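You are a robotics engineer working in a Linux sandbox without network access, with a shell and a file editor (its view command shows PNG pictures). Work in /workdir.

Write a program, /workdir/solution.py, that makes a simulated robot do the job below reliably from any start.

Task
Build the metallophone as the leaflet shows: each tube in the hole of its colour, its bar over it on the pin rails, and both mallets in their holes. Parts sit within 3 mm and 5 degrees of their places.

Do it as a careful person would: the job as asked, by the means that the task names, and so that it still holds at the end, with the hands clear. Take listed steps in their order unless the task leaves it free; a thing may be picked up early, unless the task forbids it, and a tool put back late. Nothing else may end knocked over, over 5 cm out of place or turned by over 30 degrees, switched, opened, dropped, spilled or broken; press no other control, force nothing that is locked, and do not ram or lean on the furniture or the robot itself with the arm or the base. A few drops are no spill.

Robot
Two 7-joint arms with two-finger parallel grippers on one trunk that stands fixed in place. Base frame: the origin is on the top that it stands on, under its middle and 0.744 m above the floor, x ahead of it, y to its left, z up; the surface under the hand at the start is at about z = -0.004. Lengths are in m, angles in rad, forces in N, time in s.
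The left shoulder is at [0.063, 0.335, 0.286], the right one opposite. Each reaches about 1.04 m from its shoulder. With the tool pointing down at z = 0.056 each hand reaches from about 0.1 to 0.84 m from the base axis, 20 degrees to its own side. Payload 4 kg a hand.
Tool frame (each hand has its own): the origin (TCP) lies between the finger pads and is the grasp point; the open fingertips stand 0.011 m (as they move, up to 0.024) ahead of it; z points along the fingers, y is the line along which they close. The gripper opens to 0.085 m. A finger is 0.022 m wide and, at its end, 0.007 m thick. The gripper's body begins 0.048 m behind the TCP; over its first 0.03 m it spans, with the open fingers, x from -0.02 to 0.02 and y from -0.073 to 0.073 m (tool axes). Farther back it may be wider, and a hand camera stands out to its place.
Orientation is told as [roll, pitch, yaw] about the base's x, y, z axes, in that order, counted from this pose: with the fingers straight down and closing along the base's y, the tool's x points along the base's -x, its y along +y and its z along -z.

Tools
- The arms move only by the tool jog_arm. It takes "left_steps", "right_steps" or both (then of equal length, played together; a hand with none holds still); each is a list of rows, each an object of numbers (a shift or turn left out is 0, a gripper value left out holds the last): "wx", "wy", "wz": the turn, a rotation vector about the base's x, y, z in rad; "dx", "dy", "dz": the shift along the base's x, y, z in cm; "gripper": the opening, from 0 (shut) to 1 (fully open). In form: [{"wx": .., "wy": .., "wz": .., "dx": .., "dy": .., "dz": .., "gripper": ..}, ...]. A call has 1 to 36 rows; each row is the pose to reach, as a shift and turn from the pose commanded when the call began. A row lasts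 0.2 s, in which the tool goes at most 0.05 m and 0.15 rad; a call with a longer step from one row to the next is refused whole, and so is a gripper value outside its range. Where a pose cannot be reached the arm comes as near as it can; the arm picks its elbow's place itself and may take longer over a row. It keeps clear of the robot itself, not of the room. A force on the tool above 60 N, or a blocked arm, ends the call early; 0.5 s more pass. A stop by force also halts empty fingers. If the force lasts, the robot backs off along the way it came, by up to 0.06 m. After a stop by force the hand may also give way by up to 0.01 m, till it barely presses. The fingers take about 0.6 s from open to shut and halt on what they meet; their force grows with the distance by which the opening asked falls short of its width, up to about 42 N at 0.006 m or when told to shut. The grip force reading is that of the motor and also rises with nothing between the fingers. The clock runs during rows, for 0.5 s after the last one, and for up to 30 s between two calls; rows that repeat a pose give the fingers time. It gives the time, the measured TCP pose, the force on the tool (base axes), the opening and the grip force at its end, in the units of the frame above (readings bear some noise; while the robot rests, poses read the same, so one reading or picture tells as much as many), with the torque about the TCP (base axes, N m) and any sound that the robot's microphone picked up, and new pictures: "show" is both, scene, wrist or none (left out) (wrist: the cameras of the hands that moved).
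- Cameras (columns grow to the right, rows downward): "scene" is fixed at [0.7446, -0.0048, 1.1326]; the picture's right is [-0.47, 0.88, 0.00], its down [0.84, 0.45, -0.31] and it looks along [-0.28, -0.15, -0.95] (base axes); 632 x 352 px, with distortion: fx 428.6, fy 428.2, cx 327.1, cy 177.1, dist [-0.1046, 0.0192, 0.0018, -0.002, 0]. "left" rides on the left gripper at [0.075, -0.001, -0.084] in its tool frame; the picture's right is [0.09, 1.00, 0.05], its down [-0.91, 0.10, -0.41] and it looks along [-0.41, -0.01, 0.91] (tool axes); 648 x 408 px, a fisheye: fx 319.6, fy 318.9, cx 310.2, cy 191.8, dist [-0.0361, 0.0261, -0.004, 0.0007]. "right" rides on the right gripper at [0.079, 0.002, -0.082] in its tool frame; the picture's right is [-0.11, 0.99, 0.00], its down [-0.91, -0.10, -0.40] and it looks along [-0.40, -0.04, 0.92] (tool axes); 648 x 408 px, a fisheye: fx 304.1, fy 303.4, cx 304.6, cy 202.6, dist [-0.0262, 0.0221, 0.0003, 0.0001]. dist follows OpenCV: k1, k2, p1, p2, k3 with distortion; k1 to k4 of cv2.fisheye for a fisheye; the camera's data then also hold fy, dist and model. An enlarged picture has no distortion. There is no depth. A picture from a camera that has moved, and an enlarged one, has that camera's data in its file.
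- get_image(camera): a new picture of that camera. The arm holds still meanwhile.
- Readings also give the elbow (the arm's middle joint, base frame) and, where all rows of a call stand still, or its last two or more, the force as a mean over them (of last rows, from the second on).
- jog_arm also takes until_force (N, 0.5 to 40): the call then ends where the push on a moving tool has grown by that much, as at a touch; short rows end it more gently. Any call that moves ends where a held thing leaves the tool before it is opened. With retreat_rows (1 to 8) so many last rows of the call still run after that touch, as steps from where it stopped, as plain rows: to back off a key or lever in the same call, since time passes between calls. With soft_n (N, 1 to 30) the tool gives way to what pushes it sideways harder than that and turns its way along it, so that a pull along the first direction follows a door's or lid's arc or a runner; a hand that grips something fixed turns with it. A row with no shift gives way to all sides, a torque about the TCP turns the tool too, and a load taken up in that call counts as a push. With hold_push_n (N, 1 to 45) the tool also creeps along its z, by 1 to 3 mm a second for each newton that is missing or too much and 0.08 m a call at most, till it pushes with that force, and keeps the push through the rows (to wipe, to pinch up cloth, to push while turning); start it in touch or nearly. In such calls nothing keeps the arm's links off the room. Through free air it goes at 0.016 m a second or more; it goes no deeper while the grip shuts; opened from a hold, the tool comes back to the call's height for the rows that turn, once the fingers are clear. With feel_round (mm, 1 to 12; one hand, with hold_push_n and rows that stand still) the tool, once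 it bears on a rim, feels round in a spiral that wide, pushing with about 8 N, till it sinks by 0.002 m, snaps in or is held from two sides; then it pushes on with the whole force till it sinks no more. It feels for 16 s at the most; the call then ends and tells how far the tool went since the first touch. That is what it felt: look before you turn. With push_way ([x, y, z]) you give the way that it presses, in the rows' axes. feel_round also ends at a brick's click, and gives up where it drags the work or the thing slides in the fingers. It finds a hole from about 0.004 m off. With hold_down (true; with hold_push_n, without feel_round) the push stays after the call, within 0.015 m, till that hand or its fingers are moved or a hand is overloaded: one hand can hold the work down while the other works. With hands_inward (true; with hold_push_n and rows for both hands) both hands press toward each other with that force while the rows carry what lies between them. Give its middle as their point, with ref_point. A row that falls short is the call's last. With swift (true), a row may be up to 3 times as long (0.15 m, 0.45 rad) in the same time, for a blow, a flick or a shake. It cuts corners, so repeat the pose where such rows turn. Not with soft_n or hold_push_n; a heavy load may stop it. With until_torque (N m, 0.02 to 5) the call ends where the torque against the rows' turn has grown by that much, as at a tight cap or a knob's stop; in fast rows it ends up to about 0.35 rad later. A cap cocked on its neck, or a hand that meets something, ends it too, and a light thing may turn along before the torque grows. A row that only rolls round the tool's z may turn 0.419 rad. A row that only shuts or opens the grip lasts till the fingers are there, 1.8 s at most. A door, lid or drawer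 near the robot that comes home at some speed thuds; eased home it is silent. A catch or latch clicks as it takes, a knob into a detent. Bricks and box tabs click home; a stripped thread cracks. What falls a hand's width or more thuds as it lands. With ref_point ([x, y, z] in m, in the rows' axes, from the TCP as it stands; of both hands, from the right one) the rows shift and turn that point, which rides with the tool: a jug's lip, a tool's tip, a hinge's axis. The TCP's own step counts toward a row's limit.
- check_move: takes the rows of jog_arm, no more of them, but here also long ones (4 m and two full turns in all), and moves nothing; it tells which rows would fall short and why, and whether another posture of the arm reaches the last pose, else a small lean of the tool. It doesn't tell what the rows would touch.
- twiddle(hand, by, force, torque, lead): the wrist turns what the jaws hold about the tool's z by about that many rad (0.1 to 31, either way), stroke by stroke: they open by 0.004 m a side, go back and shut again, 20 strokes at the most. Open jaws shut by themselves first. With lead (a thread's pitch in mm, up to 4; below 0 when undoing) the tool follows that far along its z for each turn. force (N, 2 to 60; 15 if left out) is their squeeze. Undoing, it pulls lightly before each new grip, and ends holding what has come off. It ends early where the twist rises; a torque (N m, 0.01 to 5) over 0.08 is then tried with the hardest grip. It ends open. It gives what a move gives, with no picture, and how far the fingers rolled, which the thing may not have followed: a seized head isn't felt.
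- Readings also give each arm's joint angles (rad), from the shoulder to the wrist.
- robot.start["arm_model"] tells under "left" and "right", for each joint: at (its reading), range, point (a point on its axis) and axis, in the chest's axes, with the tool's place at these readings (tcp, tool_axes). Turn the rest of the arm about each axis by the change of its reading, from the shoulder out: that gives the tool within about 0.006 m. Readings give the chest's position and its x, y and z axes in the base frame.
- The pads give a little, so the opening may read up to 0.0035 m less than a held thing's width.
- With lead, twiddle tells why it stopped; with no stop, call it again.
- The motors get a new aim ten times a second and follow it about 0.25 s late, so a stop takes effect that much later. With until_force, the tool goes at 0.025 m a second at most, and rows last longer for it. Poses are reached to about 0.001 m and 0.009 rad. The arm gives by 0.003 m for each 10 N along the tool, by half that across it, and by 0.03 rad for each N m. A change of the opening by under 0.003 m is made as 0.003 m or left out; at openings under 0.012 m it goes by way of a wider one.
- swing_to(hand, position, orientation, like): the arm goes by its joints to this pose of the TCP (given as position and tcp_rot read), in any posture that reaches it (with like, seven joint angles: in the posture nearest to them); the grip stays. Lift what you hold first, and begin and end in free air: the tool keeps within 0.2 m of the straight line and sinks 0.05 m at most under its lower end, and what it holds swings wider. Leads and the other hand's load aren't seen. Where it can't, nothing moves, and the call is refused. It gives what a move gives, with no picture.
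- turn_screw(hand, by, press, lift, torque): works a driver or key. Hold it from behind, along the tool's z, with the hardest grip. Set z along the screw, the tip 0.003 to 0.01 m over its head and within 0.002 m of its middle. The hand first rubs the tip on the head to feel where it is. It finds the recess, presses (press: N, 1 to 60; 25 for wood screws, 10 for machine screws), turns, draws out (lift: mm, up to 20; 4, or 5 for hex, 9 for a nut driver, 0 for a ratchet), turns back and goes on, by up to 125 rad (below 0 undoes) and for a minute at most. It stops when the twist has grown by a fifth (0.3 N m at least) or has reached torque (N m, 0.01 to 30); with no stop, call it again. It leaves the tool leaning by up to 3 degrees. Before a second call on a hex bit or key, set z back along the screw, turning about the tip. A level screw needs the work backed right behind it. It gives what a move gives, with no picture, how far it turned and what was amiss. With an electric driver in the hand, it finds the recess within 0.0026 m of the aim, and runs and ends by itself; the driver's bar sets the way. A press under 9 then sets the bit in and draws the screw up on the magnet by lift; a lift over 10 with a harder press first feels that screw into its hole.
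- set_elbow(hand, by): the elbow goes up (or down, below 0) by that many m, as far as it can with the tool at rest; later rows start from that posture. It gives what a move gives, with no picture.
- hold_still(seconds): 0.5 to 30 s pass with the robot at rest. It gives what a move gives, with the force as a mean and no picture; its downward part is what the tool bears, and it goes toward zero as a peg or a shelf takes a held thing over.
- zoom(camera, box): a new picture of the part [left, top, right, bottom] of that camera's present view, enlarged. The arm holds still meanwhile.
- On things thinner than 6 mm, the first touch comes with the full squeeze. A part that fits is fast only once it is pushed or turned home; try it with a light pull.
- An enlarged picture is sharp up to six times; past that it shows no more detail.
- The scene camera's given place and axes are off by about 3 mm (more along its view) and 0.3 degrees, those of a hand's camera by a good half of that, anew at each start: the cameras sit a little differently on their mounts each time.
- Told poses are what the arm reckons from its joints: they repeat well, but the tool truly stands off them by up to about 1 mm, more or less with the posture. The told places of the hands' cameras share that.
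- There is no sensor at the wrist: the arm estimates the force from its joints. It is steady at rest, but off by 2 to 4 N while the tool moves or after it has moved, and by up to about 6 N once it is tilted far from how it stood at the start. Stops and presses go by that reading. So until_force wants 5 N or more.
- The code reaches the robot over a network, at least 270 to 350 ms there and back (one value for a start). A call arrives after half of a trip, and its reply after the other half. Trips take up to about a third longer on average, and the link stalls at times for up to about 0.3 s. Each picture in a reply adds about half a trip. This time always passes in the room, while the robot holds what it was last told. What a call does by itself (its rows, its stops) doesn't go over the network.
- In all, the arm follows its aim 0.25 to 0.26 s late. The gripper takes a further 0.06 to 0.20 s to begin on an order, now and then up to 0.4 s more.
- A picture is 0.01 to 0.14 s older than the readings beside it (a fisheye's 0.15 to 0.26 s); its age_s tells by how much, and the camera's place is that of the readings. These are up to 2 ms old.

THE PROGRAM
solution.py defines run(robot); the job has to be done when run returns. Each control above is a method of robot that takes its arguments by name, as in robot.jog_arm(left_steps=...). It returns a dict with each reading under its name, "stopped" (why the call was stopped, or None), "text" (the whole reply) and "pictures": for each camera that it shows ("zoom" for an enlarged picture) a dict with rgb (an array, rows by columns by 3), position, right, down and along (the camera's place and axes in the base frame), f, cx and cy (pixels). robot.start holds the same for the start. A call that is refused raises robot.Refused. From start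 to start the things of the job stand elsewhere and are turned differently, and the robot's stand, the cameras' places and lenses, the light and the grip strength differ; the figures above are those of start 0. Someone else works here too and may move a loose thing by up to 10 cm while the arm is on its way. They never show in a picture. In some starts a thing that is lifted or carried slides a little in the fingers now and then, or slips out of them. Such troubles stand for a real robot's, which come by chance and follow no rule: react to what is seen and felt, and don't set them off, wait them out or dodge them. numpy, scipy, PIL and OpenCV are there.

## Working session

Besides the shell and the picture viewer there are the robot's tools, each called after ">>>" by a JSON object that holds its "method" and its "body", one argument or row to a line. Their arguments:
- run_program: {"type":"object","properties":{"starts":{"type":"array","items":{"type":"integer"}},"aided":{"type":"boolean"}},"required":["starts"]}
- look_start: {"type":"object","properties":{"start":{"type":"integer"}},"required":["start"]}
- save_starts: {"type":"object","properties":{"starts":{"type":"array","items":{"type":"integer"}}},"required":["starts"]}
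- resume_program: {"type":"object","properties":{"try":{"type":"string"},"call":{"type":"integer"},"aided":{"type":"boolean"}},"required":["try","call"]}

Start 0 reads:
clock: 0.0
left_position: [0.4591, 0.0213, 0.4007]
left_tcp_rot: [0.0, 0.0, 0.002]
left_force: [0.0, 0.0, 0.0]
left_torque: [0.0, 0.0, 0.0]
left_gripper_width: 0.085
left_grip_force: 0.0
left_joint angles: [0.564, 0.49, -0.187, 0.922, 0.089, 1.737, 2.426]
left_elbow: [0.229, 0.229, 0.6579]
right_position: [0.3706, -0.439, 0.331]
right_tcp_rot: [0.0, 0.0, 0.0]
right_force: [0.0, 0.0, 0.0]
right_torque: [0.0, 0.0, 0.0]
right_gripper_width: 0.085
right_grip_force: 0.1
right_joint angles: [0.995, 0.272, 1.681, 1.758, -0.274, 1.421, -2.41]
right_elbow: [0.1351, -0.2371, 0.6891]
chest position: [-0.0001, 0.0, 0.2857]
chest axes: [[1.0, 0.0004, 0.0], [-0.0004, 1.0, 0.0], [0.0, 0.0, 1.0]]
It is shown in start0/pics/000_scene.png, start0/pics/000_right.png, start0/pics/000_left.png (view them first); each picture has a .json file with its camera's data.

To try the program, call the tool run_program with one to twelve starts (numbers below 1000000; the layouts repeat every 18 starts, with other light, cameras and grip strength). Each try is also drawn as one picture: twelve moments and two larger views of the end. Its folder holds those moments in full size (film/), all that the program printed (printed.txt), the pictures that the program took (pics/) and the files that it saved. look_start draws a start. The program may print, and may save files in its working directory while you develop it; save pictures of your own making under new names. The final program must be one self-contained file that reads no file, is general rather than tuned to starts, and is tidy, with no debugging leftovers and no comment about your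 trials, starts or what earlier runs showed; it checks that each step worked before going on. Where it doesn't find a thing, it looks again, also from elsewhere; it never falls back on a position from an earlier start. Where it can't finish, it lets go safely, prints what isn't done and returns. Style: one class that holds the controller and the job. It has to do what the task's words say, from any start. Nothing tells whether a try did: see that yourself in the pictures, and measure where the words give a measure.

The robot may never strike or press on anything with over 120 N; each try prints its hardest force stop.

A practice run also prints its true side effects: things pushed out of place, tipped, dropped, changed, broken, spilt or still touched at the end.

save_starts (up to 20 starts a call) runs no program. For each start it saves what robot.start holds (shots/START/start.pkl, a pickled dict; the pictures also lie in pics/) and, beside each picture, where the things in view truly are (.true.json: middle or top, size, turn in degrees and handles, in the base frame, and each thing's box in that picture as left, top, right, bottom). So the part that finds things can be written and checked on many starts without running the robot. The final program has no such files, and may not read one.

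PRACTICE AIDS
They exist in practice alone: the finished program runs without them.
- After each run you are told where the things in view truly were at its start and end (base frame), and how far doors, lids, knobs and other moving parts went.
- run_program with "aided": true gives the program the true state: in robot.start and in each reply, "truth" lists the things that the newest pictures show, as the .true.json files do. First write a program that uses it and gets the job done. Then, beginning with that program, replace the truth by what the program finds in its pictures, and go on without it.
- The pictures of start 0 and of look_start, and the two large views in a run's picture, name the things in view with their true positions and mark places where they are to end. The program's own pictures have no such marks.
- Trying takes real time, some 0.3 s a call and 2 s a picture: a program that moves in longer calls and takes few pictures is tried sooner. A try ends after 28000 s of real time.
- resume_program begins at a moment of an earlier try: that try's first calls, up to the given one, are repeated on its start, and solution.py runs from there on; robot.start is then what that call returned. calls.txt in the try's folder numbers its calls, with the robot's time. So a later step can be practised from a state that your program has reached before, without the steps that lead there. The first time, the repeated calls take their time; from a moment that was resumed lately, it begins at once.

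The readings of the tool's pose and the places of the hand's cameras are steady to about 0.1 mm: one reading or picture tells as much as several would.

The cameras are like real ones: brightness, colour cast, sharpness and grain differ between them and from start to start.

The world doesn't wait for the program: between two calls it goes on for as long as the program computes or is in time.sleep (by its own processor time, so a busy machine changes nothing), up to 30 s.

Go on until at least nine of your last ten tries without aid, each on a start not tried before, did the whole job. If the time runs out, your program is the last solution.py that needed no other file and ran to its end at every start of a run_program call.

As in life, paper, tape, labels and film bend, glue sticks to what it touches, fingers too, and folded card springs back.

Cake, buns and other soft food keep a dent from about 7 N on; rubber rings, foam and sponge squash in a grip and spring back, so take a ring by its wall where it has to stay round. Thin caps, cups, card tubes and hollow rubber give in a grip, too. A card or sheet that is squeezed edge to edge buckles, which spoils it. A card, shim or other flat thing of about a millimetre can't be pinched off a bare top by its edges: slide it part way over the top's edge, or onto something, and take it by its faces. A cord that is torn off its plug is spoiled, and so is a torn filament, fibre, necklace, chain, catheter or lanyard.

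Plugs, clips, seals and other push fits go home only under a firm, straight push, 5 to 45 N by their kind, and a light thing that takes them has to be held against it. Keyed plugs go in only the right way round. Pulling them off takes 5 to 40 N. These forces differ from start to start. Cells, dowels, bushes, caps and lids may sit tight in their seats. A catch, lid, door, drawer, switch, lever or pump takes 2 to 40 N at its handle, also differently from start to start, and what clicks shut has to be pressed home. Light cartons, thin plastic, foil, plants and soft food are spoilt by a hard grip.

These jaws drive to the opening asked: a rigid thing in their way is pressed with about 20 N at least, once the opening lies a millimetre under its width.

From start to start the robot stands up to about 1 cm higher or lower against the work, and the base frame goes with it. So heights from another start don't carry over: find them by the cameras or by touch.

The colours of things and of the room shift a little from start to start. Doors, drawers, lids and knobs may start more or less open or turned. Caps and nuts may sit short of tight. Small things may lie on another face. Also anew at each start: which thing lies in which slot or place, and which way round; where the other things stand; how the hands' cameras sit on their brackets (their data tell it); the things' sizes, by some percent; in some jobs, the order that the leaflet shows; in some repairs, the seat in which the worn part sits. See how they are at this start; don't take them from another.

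```bash
cd /workdir && ls -laR . | head -50 && cat start0/pics/*.json && nproc && free -g && python3 -c "import cv2, scipy, numpy; print(cv2.__version__, scipy.__version__, numpy.__version__)"
```

```text
.:
total 16
drwxr-xr-x  4 agent agent 4096 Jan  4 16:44 .
drwxr-xr-x 22 root  root  4096 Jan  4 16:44 ..
drwxr-xr-x  2 agent agent 4096 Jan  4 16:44 pics
drwxr-xr-x  3 agent agent 4096 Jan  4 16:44 start0

./pics:
total 8
drwxr-xr-x 2 agent agent 4096 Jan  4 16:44 .
drwxr-xr-x 4 agent agent 4096 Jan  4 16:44 ..

./start0:
total 12
drwxr-xr-x 3 agent agent 4096 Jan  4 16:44 .
drwxr-xr-x 4 agent agent 4096 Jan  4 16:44 ..
drwxr-xr-x 2 agent agent 4096 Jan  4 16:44 pics

./start0/pics:
total 1072
drwxr-xr-x 2 agent agent   4096 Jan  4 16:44 .
drwxr-xr-x 3 agent agent   4096 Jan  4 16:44 ..
-rw-r--r-- 1 agent agent    275 Jan  1  1970 000_left.json
-rw-r--r-- 1 agent agent 382870 Jan  1  1970 000_left.png
-rw-r--r-- 1 agent agent    275 Jan  1  1970 000_right.json
-rw-r--r-- 1 agent agent 360869 Jan  1  1970 000_right.png
-rw-r--r-- 1 agent agent    275 Jan  1  1970 000_scene.json
-rw-r--r-- 1 agent agent 324111 Jan  1  1970 000_scene.png
{"position": [0.3836, 0.0195, 0.4855], "right": [-0.0882, 0.995, -0.0466], "down": [0.9071, 0.0995, 0.4091], "along": [0.4117, -0.0062, -0.9113], "f": 319.6, "cx": 310.2, "cy": 191.8, "fy": 318.9, "dist": [-0.0361, 0.0261, -0.004, 0.0007], "model": "fisheye", "age_s": 0.256}{"position": [0.2913, -0.4387, 0.4123], "right": [0.1071, 0.9943, 0.0018], "down": [0.911, -0.0989, 0.4003], "along": [0.3982, -0.0413, -0.9164], "f": 304.1, "cx": 304.6, "cy": 202.6, "fy": 303.4, "dist": [-0.0262, 0.0221, 0.0003, 0.0001], "model": "fisheye", "age_s": 0.247}{"position": [0.7446, -0.0048, 1.1326], "right": [-0.4698, 0.8828, 0.0], "down": [0.8387, 0.4463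, -0.3122], "along": [-0.2756, -0.1467, -0.95], "f": 428.6, "cx": 327.1, "cy": 177.1, "fy": 428.2, "dist": [-0.1046, 0.0192, 0.0018, -0.002, 0], "model": "radial", "age_s": 0.096}2
               total        used        free      shared  buff/cache   available
Mem:               3           0           3           0           0           3
Swap:              0           0           0
4.12.0 1.16.1 2.3.5
```

View /workdir/start0/pics/000_scene.png

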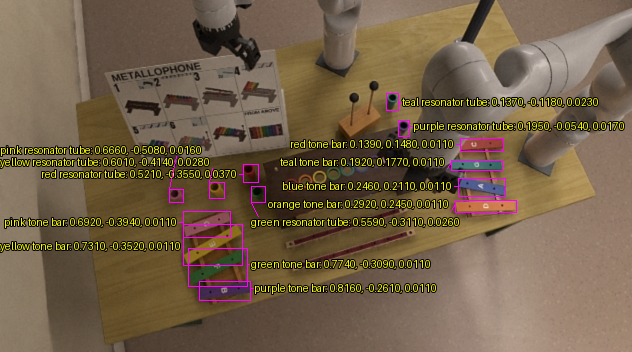

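View /workdir/start0/pics/000_right.png

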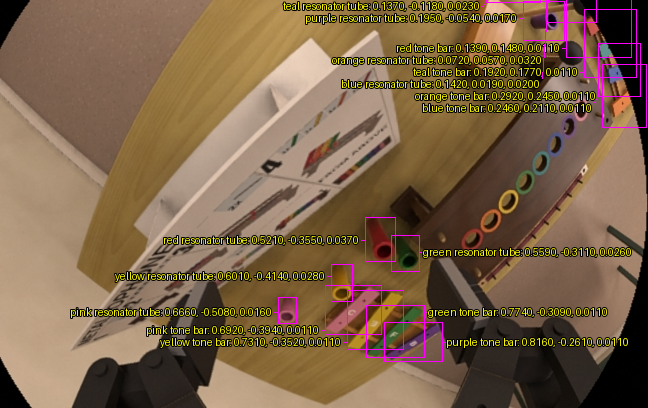

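View /workdir/start0/pics/000_left.png

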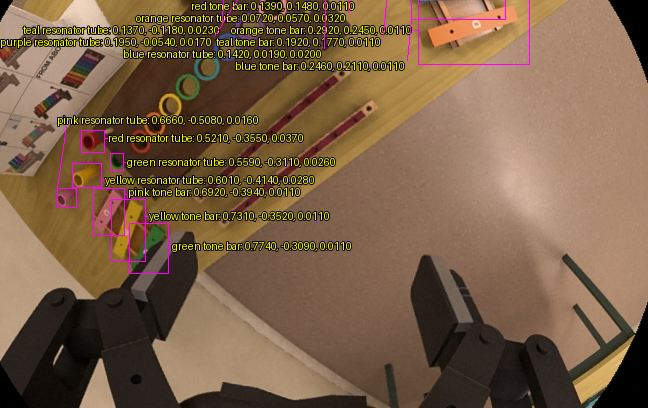

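>>> {"method": "save_starts", "body": {
  "starts": [0,1,2,3,4,5,6,7,8,9,10,11,12,13,14,15,16,17]
}}

```text
shots/0: start.pkl, pics/000_scene.true.json, pics/000_right.true.json, pics/000_left.true.json
shots/1: start.pkl, pics/000_scene.true.json, pics/000_right.true.json, pics/000_left.true.json
shots/2: start.pkl, pics/000_scene.true.json, pics/000_right.true.json, pics/000_left.true.json
shots/3: start.pkl, pics/000_scene.true.json, pics/000_right.true.json, pics/000_left.true.json
shots/4: start.pkl, pics/000_scene.true.json, pics/000_right.true.json, pics/000_left.true.json
shots/5: start.pkl, pics/000_scene.true.json, pics/000_right.true.json, pics/000_left.true.json
shots/6: start.pkl, pics/000_scene.true.json, pics/000_right.true.json, pics/000_left.true.json
shots/7: start.pkl, pics/000_scene.true.json, pics/000_right.true.json, pics/000_left.true.json
shots/8: start.pkl, pics/000_scene.true.json, pics/000_right.true.json, pics/000_left.true.json
shots/9: start.pkl, pics/000_scene.true.json, pics/000_right.true.json, pics/000_left.true.json
shots/10: start.pkl, pics/000_scene.true.json, pics/000_right.true.json, pics/000_left.true.json
shots/11: start.pkl, pics/000_scene.true.json, pics/000_right.true.json, pics/000_left.true.json
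shots/12: start.pkl, pics/000_scene.true.json, pics/000_right.true.json, pics/000_left.true.json
shots/13: start.pkl, pics/000_scene.true.json, pics/000_right.true.json, pics/000_left.true.json
shots/14: start.pkl, pics/000_scene.true.json, pics/000_right.true.json, pics/000_left.true.json
shots/15: start.pkl, pics/000_scene.true.json, pics/000_right.true.json, pics/000_left.true.json
shots/16: start.pkl, pics/000_scene.true.json, pics/000_right.true.json, pics/000_left.true.json
shots/17: start.pkl, pics/000_scene.true.json, pics/000_right.true.json, pics/000_left.true.json
```

```bash
cd /workdir && ls -R shots/0 && cat shots/0/pics/000_scene.true.json && python3 -c "
import pickle
s=pickle.load(open('shots/0/start.pkl','rb'))
for k,v in s.items():
    if k=='pictures':
        for c,p in v.items():
            print(c,{a:(b if a!='rgb' else b.shape) for a,b in p.items()})
    else: print(k,v)
"
```

```text
shots/0:
pics
start.pkl

shots/0/pics:
000_left.json
000_left.png
000_left.true.json
000_right.json
000_right.png
000_right.true.json
000_scene.json
000_scene.png
000_scene.true.json
{"time_s": 0.0, "things": [{"name": "red resonator tube", "centre": [0.521, -0.355, 0.037], "size": [0.029, 0.029, 0.082], "yaw": 132.0, "tilt": 0, "foot_top_z": [-0.004, 0.078], "box": [243, 164, 258, 182]}, {"name": "red tone bar", "centre": [0.139, 0.148, 0.011], "size": [0.028, 0.174, 0.006], "yaw": -147.0, "tilt": 0, "foot_top_z": [0.008, 0.014], "box": [460, 138, 503, 151]}, {"name": "orange resonator tube", "centre": [0.072, 0.057, 0.032], "size": [0.029, 0.029, 0.073], "yaw": 102.0, "tilt": 0, "foot_top_z": [-0.004, 0.069]}, {"name": "orange tone bar", "centre": [0.292, 0.245, 0.011], "size": [0.028, 0.167, 0.006], "yaw": -150.0, "tilt": 0, "foot_top_z": [0.008, 0.014], "box":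 [455, 200, 516, 212]}, {"name": "yellow resonator tube", "centre": [0.601, -0.414, 0.028], "size": [0.029, 0.029, 0.065], "yaw": 108.0, "tilt": 0, "foot_top_z": [-0.004, 0.061], "box": [209, 182, 224, 198]}, {"name": "yellow tone bar", "centre": [0.731, -0.352, 0.011], "size": [0.028, 0.16, 0.006], "yaw": -120.0, "tilt": 0, "foot_top_z": [0.008, 0.014], "box": [183, 224, 242, 265]}, {"name": "green resonator tube", "centre": [0.559, -0.311, 0.026], "size": [0.029, 0.029, 0.061], "yaw": 99.0, "tilt": 0, "foot_top_z": [-0.004, 0.057], "box": [251, 186, 265, 202]}, {"name": "green tone bar", "centre": [0.774, -0.309, 0.011], "size": [0.028, 0.152, 0.006], "yaw": 55.0, "tilt": 0, "foot_top_z": [0.008, 0.014], "box": [188, 248, 247, 286]}, {"name": "teal resonator tube", "centre": [0.137, -0.118, 0.023], "size": [0.029, 0.029, 0.055], "yaw": 106.0, "tilt": 0, "foot_top_z": [-0.004, 0.051], "box": [386, 93, 398, 110]}, {"name": "teal tone bar", "centre": [0.192, 0.177, 0.011], "size": [0.028, 0.145, 0.006], "yaw": -153.0, "tilt": 0, "foot_top_z": [0.008, 0.014], "box": [451, 160, 502, 170]}, {"name": "blue resonator tube", "centre": [0.142, 0.019, 0.02], "size": [0.029, 0.029, 0.049], "yaw": 104.0, "tilt": 0, "foot_top_z": [-0.004, 0.045]}, {"name": "blue tone bar", "centre": [0.246, 0.211, 0.011], "size": [0.028, 0.138, 0.006], "yaw": -163.0, "tilt": 0, "foot_top_z": [0.008, 0.014], "box": [458, 178, 505, 196]}, {"name": "purple resonator tube", "centre": [0.195, -0.054, 0.017], "size": [0.029, 0.029, 0.043], "yaw": 119.0, "tilt": 0, "foot_top_z": [-0.004, 0.039], "box": [398, 120, 409, 136]}, {"name": "purple tone bar", "centre": [0.816, -0.261, 0.011], "size": [0.028, 0.131, 0.006], "yaw": 36.0, "tilt": 0, "foot_top_z": [0.008, 0.014], "box": [199, 281, 250, 300]}, {"name":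 "pink resonator tube", "centre": [0.666, -0.508, 0.016], "size": [0.029, 0.029, 0.041], "yaw": 125.0, "tilt": 0, "foot_top_z": [-0.004, 0.037], "box": [169, 189, 183, 202]}, {"name": "pink tone bar", "centre": [0.692, -0.394, 0.011], "size": [0.028, 0.123, 0.006], "yaw": 49.0, "tilt": 0, "foot_top_z": [0.008, 0.014], "box": [183, 211, 230, 237]}]}stopped None
text clock: 0.0
left_position: [0.4591, 0.0213, 0.4007]
left_tcp_rot: [0.0, 0.0, 0.002]
left_force: [0.0, 0.0, 0.0]
left_torque: [0.0, 0.0, 0.0]
left_gripper_width: 0.085
left_grip_force: 0.0
left_joint angles: [0.564, 0.49, -0.187, 0.922, 0.089, 1.737, 2.426]
left_elbow: [0.229, 0.229, 0.6579]
right_position: [0.3706, -0.439, 0.331]
right_tcp_rot: [0.0, 0.0, 0.0]
right_force: [0.0, 0.0, 0.0]
right_torque: [0.0, 0.0, 0.0]
right_gripper_width: 0.085
right_grip_force: 0.1
right_joint angles: [0.995, 0.272, 1.681, 1.758, -0.274, 1.421, -2.41]
right_elbow: [0.1351, -0.2371, 0.6891]
chest position: [-0.0001, 0.0, 0.2857]
chest axes: [[1.0, 0.0004, 0.0], [-0.0004, 1.0, 0.0], [0.0, 0.0, 1.0]]
clock 0.0
left_position [0.4591, 0.0213, 0.4007]
left_tcp_rot [0.0, 0.0, 0.002]
left_force [0.0, 0.0, 0.0]
left_torque [0.0, 0.0, 0.0]
left_gripper_width 0.085
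left_grip_force 0.0
left_joint angles [0.564, 0.49, -0.187, 0.922, 0.089, 1.737, 2.426]
left_elbow [0.229, 0.229, 0.6579]
right_position [0.3706, -0.439, 0.331]
right_tcp_rot [0.0, 0.0, 0.0]
right_force [0.0, 0.0, 0.0]
right_torque [0.0, 0.0, 0.0]
right_gripper_width 0.085
right_grip_force 0.1
right_joint angles [0.995, 0.272, 1.681, 1.758, -0.274, 1.421, -2.41]
right_elbow [0.1351, -0.2371, 0.6891]
chest position [-0.0001, 0.0, 0.2857]
chest axes [[1.0, 0.0004, 0.0], [-0.0004, 1.0, 0.0], [0.0, 0.0, 1.0]]
scene {'position': array([ 0.7446, -0.0048,  1.1326]), 'right': array([-0.4698,  0.8828,  0.    ]), 'down': array([ 0.8387,  0.4463, -0.3122]), 'along': array([-0.2756, -0.1467, -0.95  ]), 'f': 428.6, 'cx': 327.1, 'cy': 177.1, 'fy': 428.2, 'dist': array([-0.1046,  0.0192,  0.0018, -0.002 ,  0.    ]), 'model': 'radial', 'age_s': 0.096, 'rgb': (352, 632, 3)}
right {'position': array([ 0.2913, -0.4387,  0.4123]), 'right': array([0.1071, 0.9943, 0.0018]), 'down': array([ 0.911 , -0.0989,  0.4003]), 'along': array([ 0.3982, -0.0413, -0.9164]), 'f': 304.1, 'cx': 304.6, 'cy': 202.6, 'fy': 303.4, 'dist': array([-0.0262,  0.0221,  0.0003,  0.0001]), 'model': 'fisheye', 'age_s': 0.247, 'rgb': (408, 648, 3)}
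left {'position': array([0.3836, 0.0195, 0.4855]), 'right': array([-0.0882,  0.995 , -0.0466]), 'down': array([0.9071, 0.0995, 0.4091]), 'along': array([ 0.4117, -0.0062, -0.9113]), 'f': 319.6, 'cx': 310.2, 'cy': 191.8, 'fy': 318.9, 'dist': array([-0.0361,  0.0261, -0.004 ,  0.0007]), 'model': 'fisheye', 'age_s': 0.256, 'rgb': (408, 648, 3)}
arm_model {'left': {'at': [0.56392, 0.49009, -0.1864, 0.92118, 0.08849, 1.73678, 2.42688], 'range': [[-3.05433, 3.05433], [-2.19911, 2.19911], [-3.05433, 3.05433], [0.03491, 2.53073], [-3.05433, 3.05433], [-2.04204, 2.04204], [-3.05433, 3.05433]], 'point': [[0.06, 0.33, -0.1283], [0.0629, 0.3345, 0.0], [0.15, 0.287, 0.1857], [0.2294, 0.2293, 0.3718], [0.3805, 0.0899, 0.4069], [0.4593, 0.0214, 0.4244], [0.4592, 0.0212, 0.2569]], 'axis': [[0.0, 0.0, -1.0], [0.5346, 0.8451, 0.0], [0.3978, -0.2516, 0.8823], [0.6635, 0.7431, -0.0872], [0.7452, -0.646, 0.1654], [0.655, 0.7556, -0.0001], [0.0001, -0.0002, -1.0]], 'slides': [False, False, False, False, False, False, False], 'tcp': [0.4593, 0.0212, 0.1149], 'tool_axes': [[-1.0, -0.0005, -0.0001], [-0.0005, 1.0, -0.0002], [0.0001, -0.0002, -1.0]]}, 'right': {'at': [0.99519, 0.27245, 1.68058, 1.75772, -0.27367, 1.42105, -2.40995], 'range': [[-3.05433, 3.05433], [-2.19911, 2.19911], [-3.05433, 3.05433], [0.03491, 2.53073], [-3.05433, 3.05433], [-2.04204, 2.04204], [-3.05433, 3.05433]], 'point': [[0.06, -0.33, -0.1283], [0.0645, -0.3329, 0.0], [0.1007, -0.2889, 0.2027], [0.1354, -0.2367, 0.4036], [0.2926, -0.3696, 0.3706], [0.3707, -0.4395, 0.3547], [0.3707, -0.4393, 0.1873]], 'axis': [[0.0, 0.0, 1.0], [-0.8389, 0.5443, 0.0], [-0.1465, -0.2257, -0.9631], [0.613, 0.7434, -0.2675], [-0.7357, 0.6605, 0.15], [0.6681, 0.7441, -0.0003], [0.0008, -0.0003, 1.0]], 'slides': [False, False, False, False, False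, False, False], 'tcp': [0.3706, -0.4392, 0.0452], 'tool_axes': [[-1.0, 0.0, 0.0008], [0.0, 1.0, 0.0003], [-0.0008, 0.0003, -1.0]]}}
```

```bash
cd /workdir && mkdir -p v && python3 -c "
import pickle, numpy as np, cv2
ims=[pickle.load(open(f'shots/{i}/start.pkl','rb'))['pictures']['scene']['rgb'] for i in range(18)]
for k in range(3):
    g=np.vstack([np.hstack(ims[k*6+2*r:k*6+2*r+2]) for r in range(3)])
    g=cv2.resize(g,None,fx=1.4,fy=1.4,interpolation=cv2.INTER_CUBIC)
    cv2.imwrite(f'v/sc{k}.png',g[:,:,::-1])
cv2.imwrite('v/s0.png',cv2.resize(ims[0],None,fx=3,fy=3,interpolation=cv2.INTER_CUBIC)[:,:,::-1])
"
```

```text
(no output)
```

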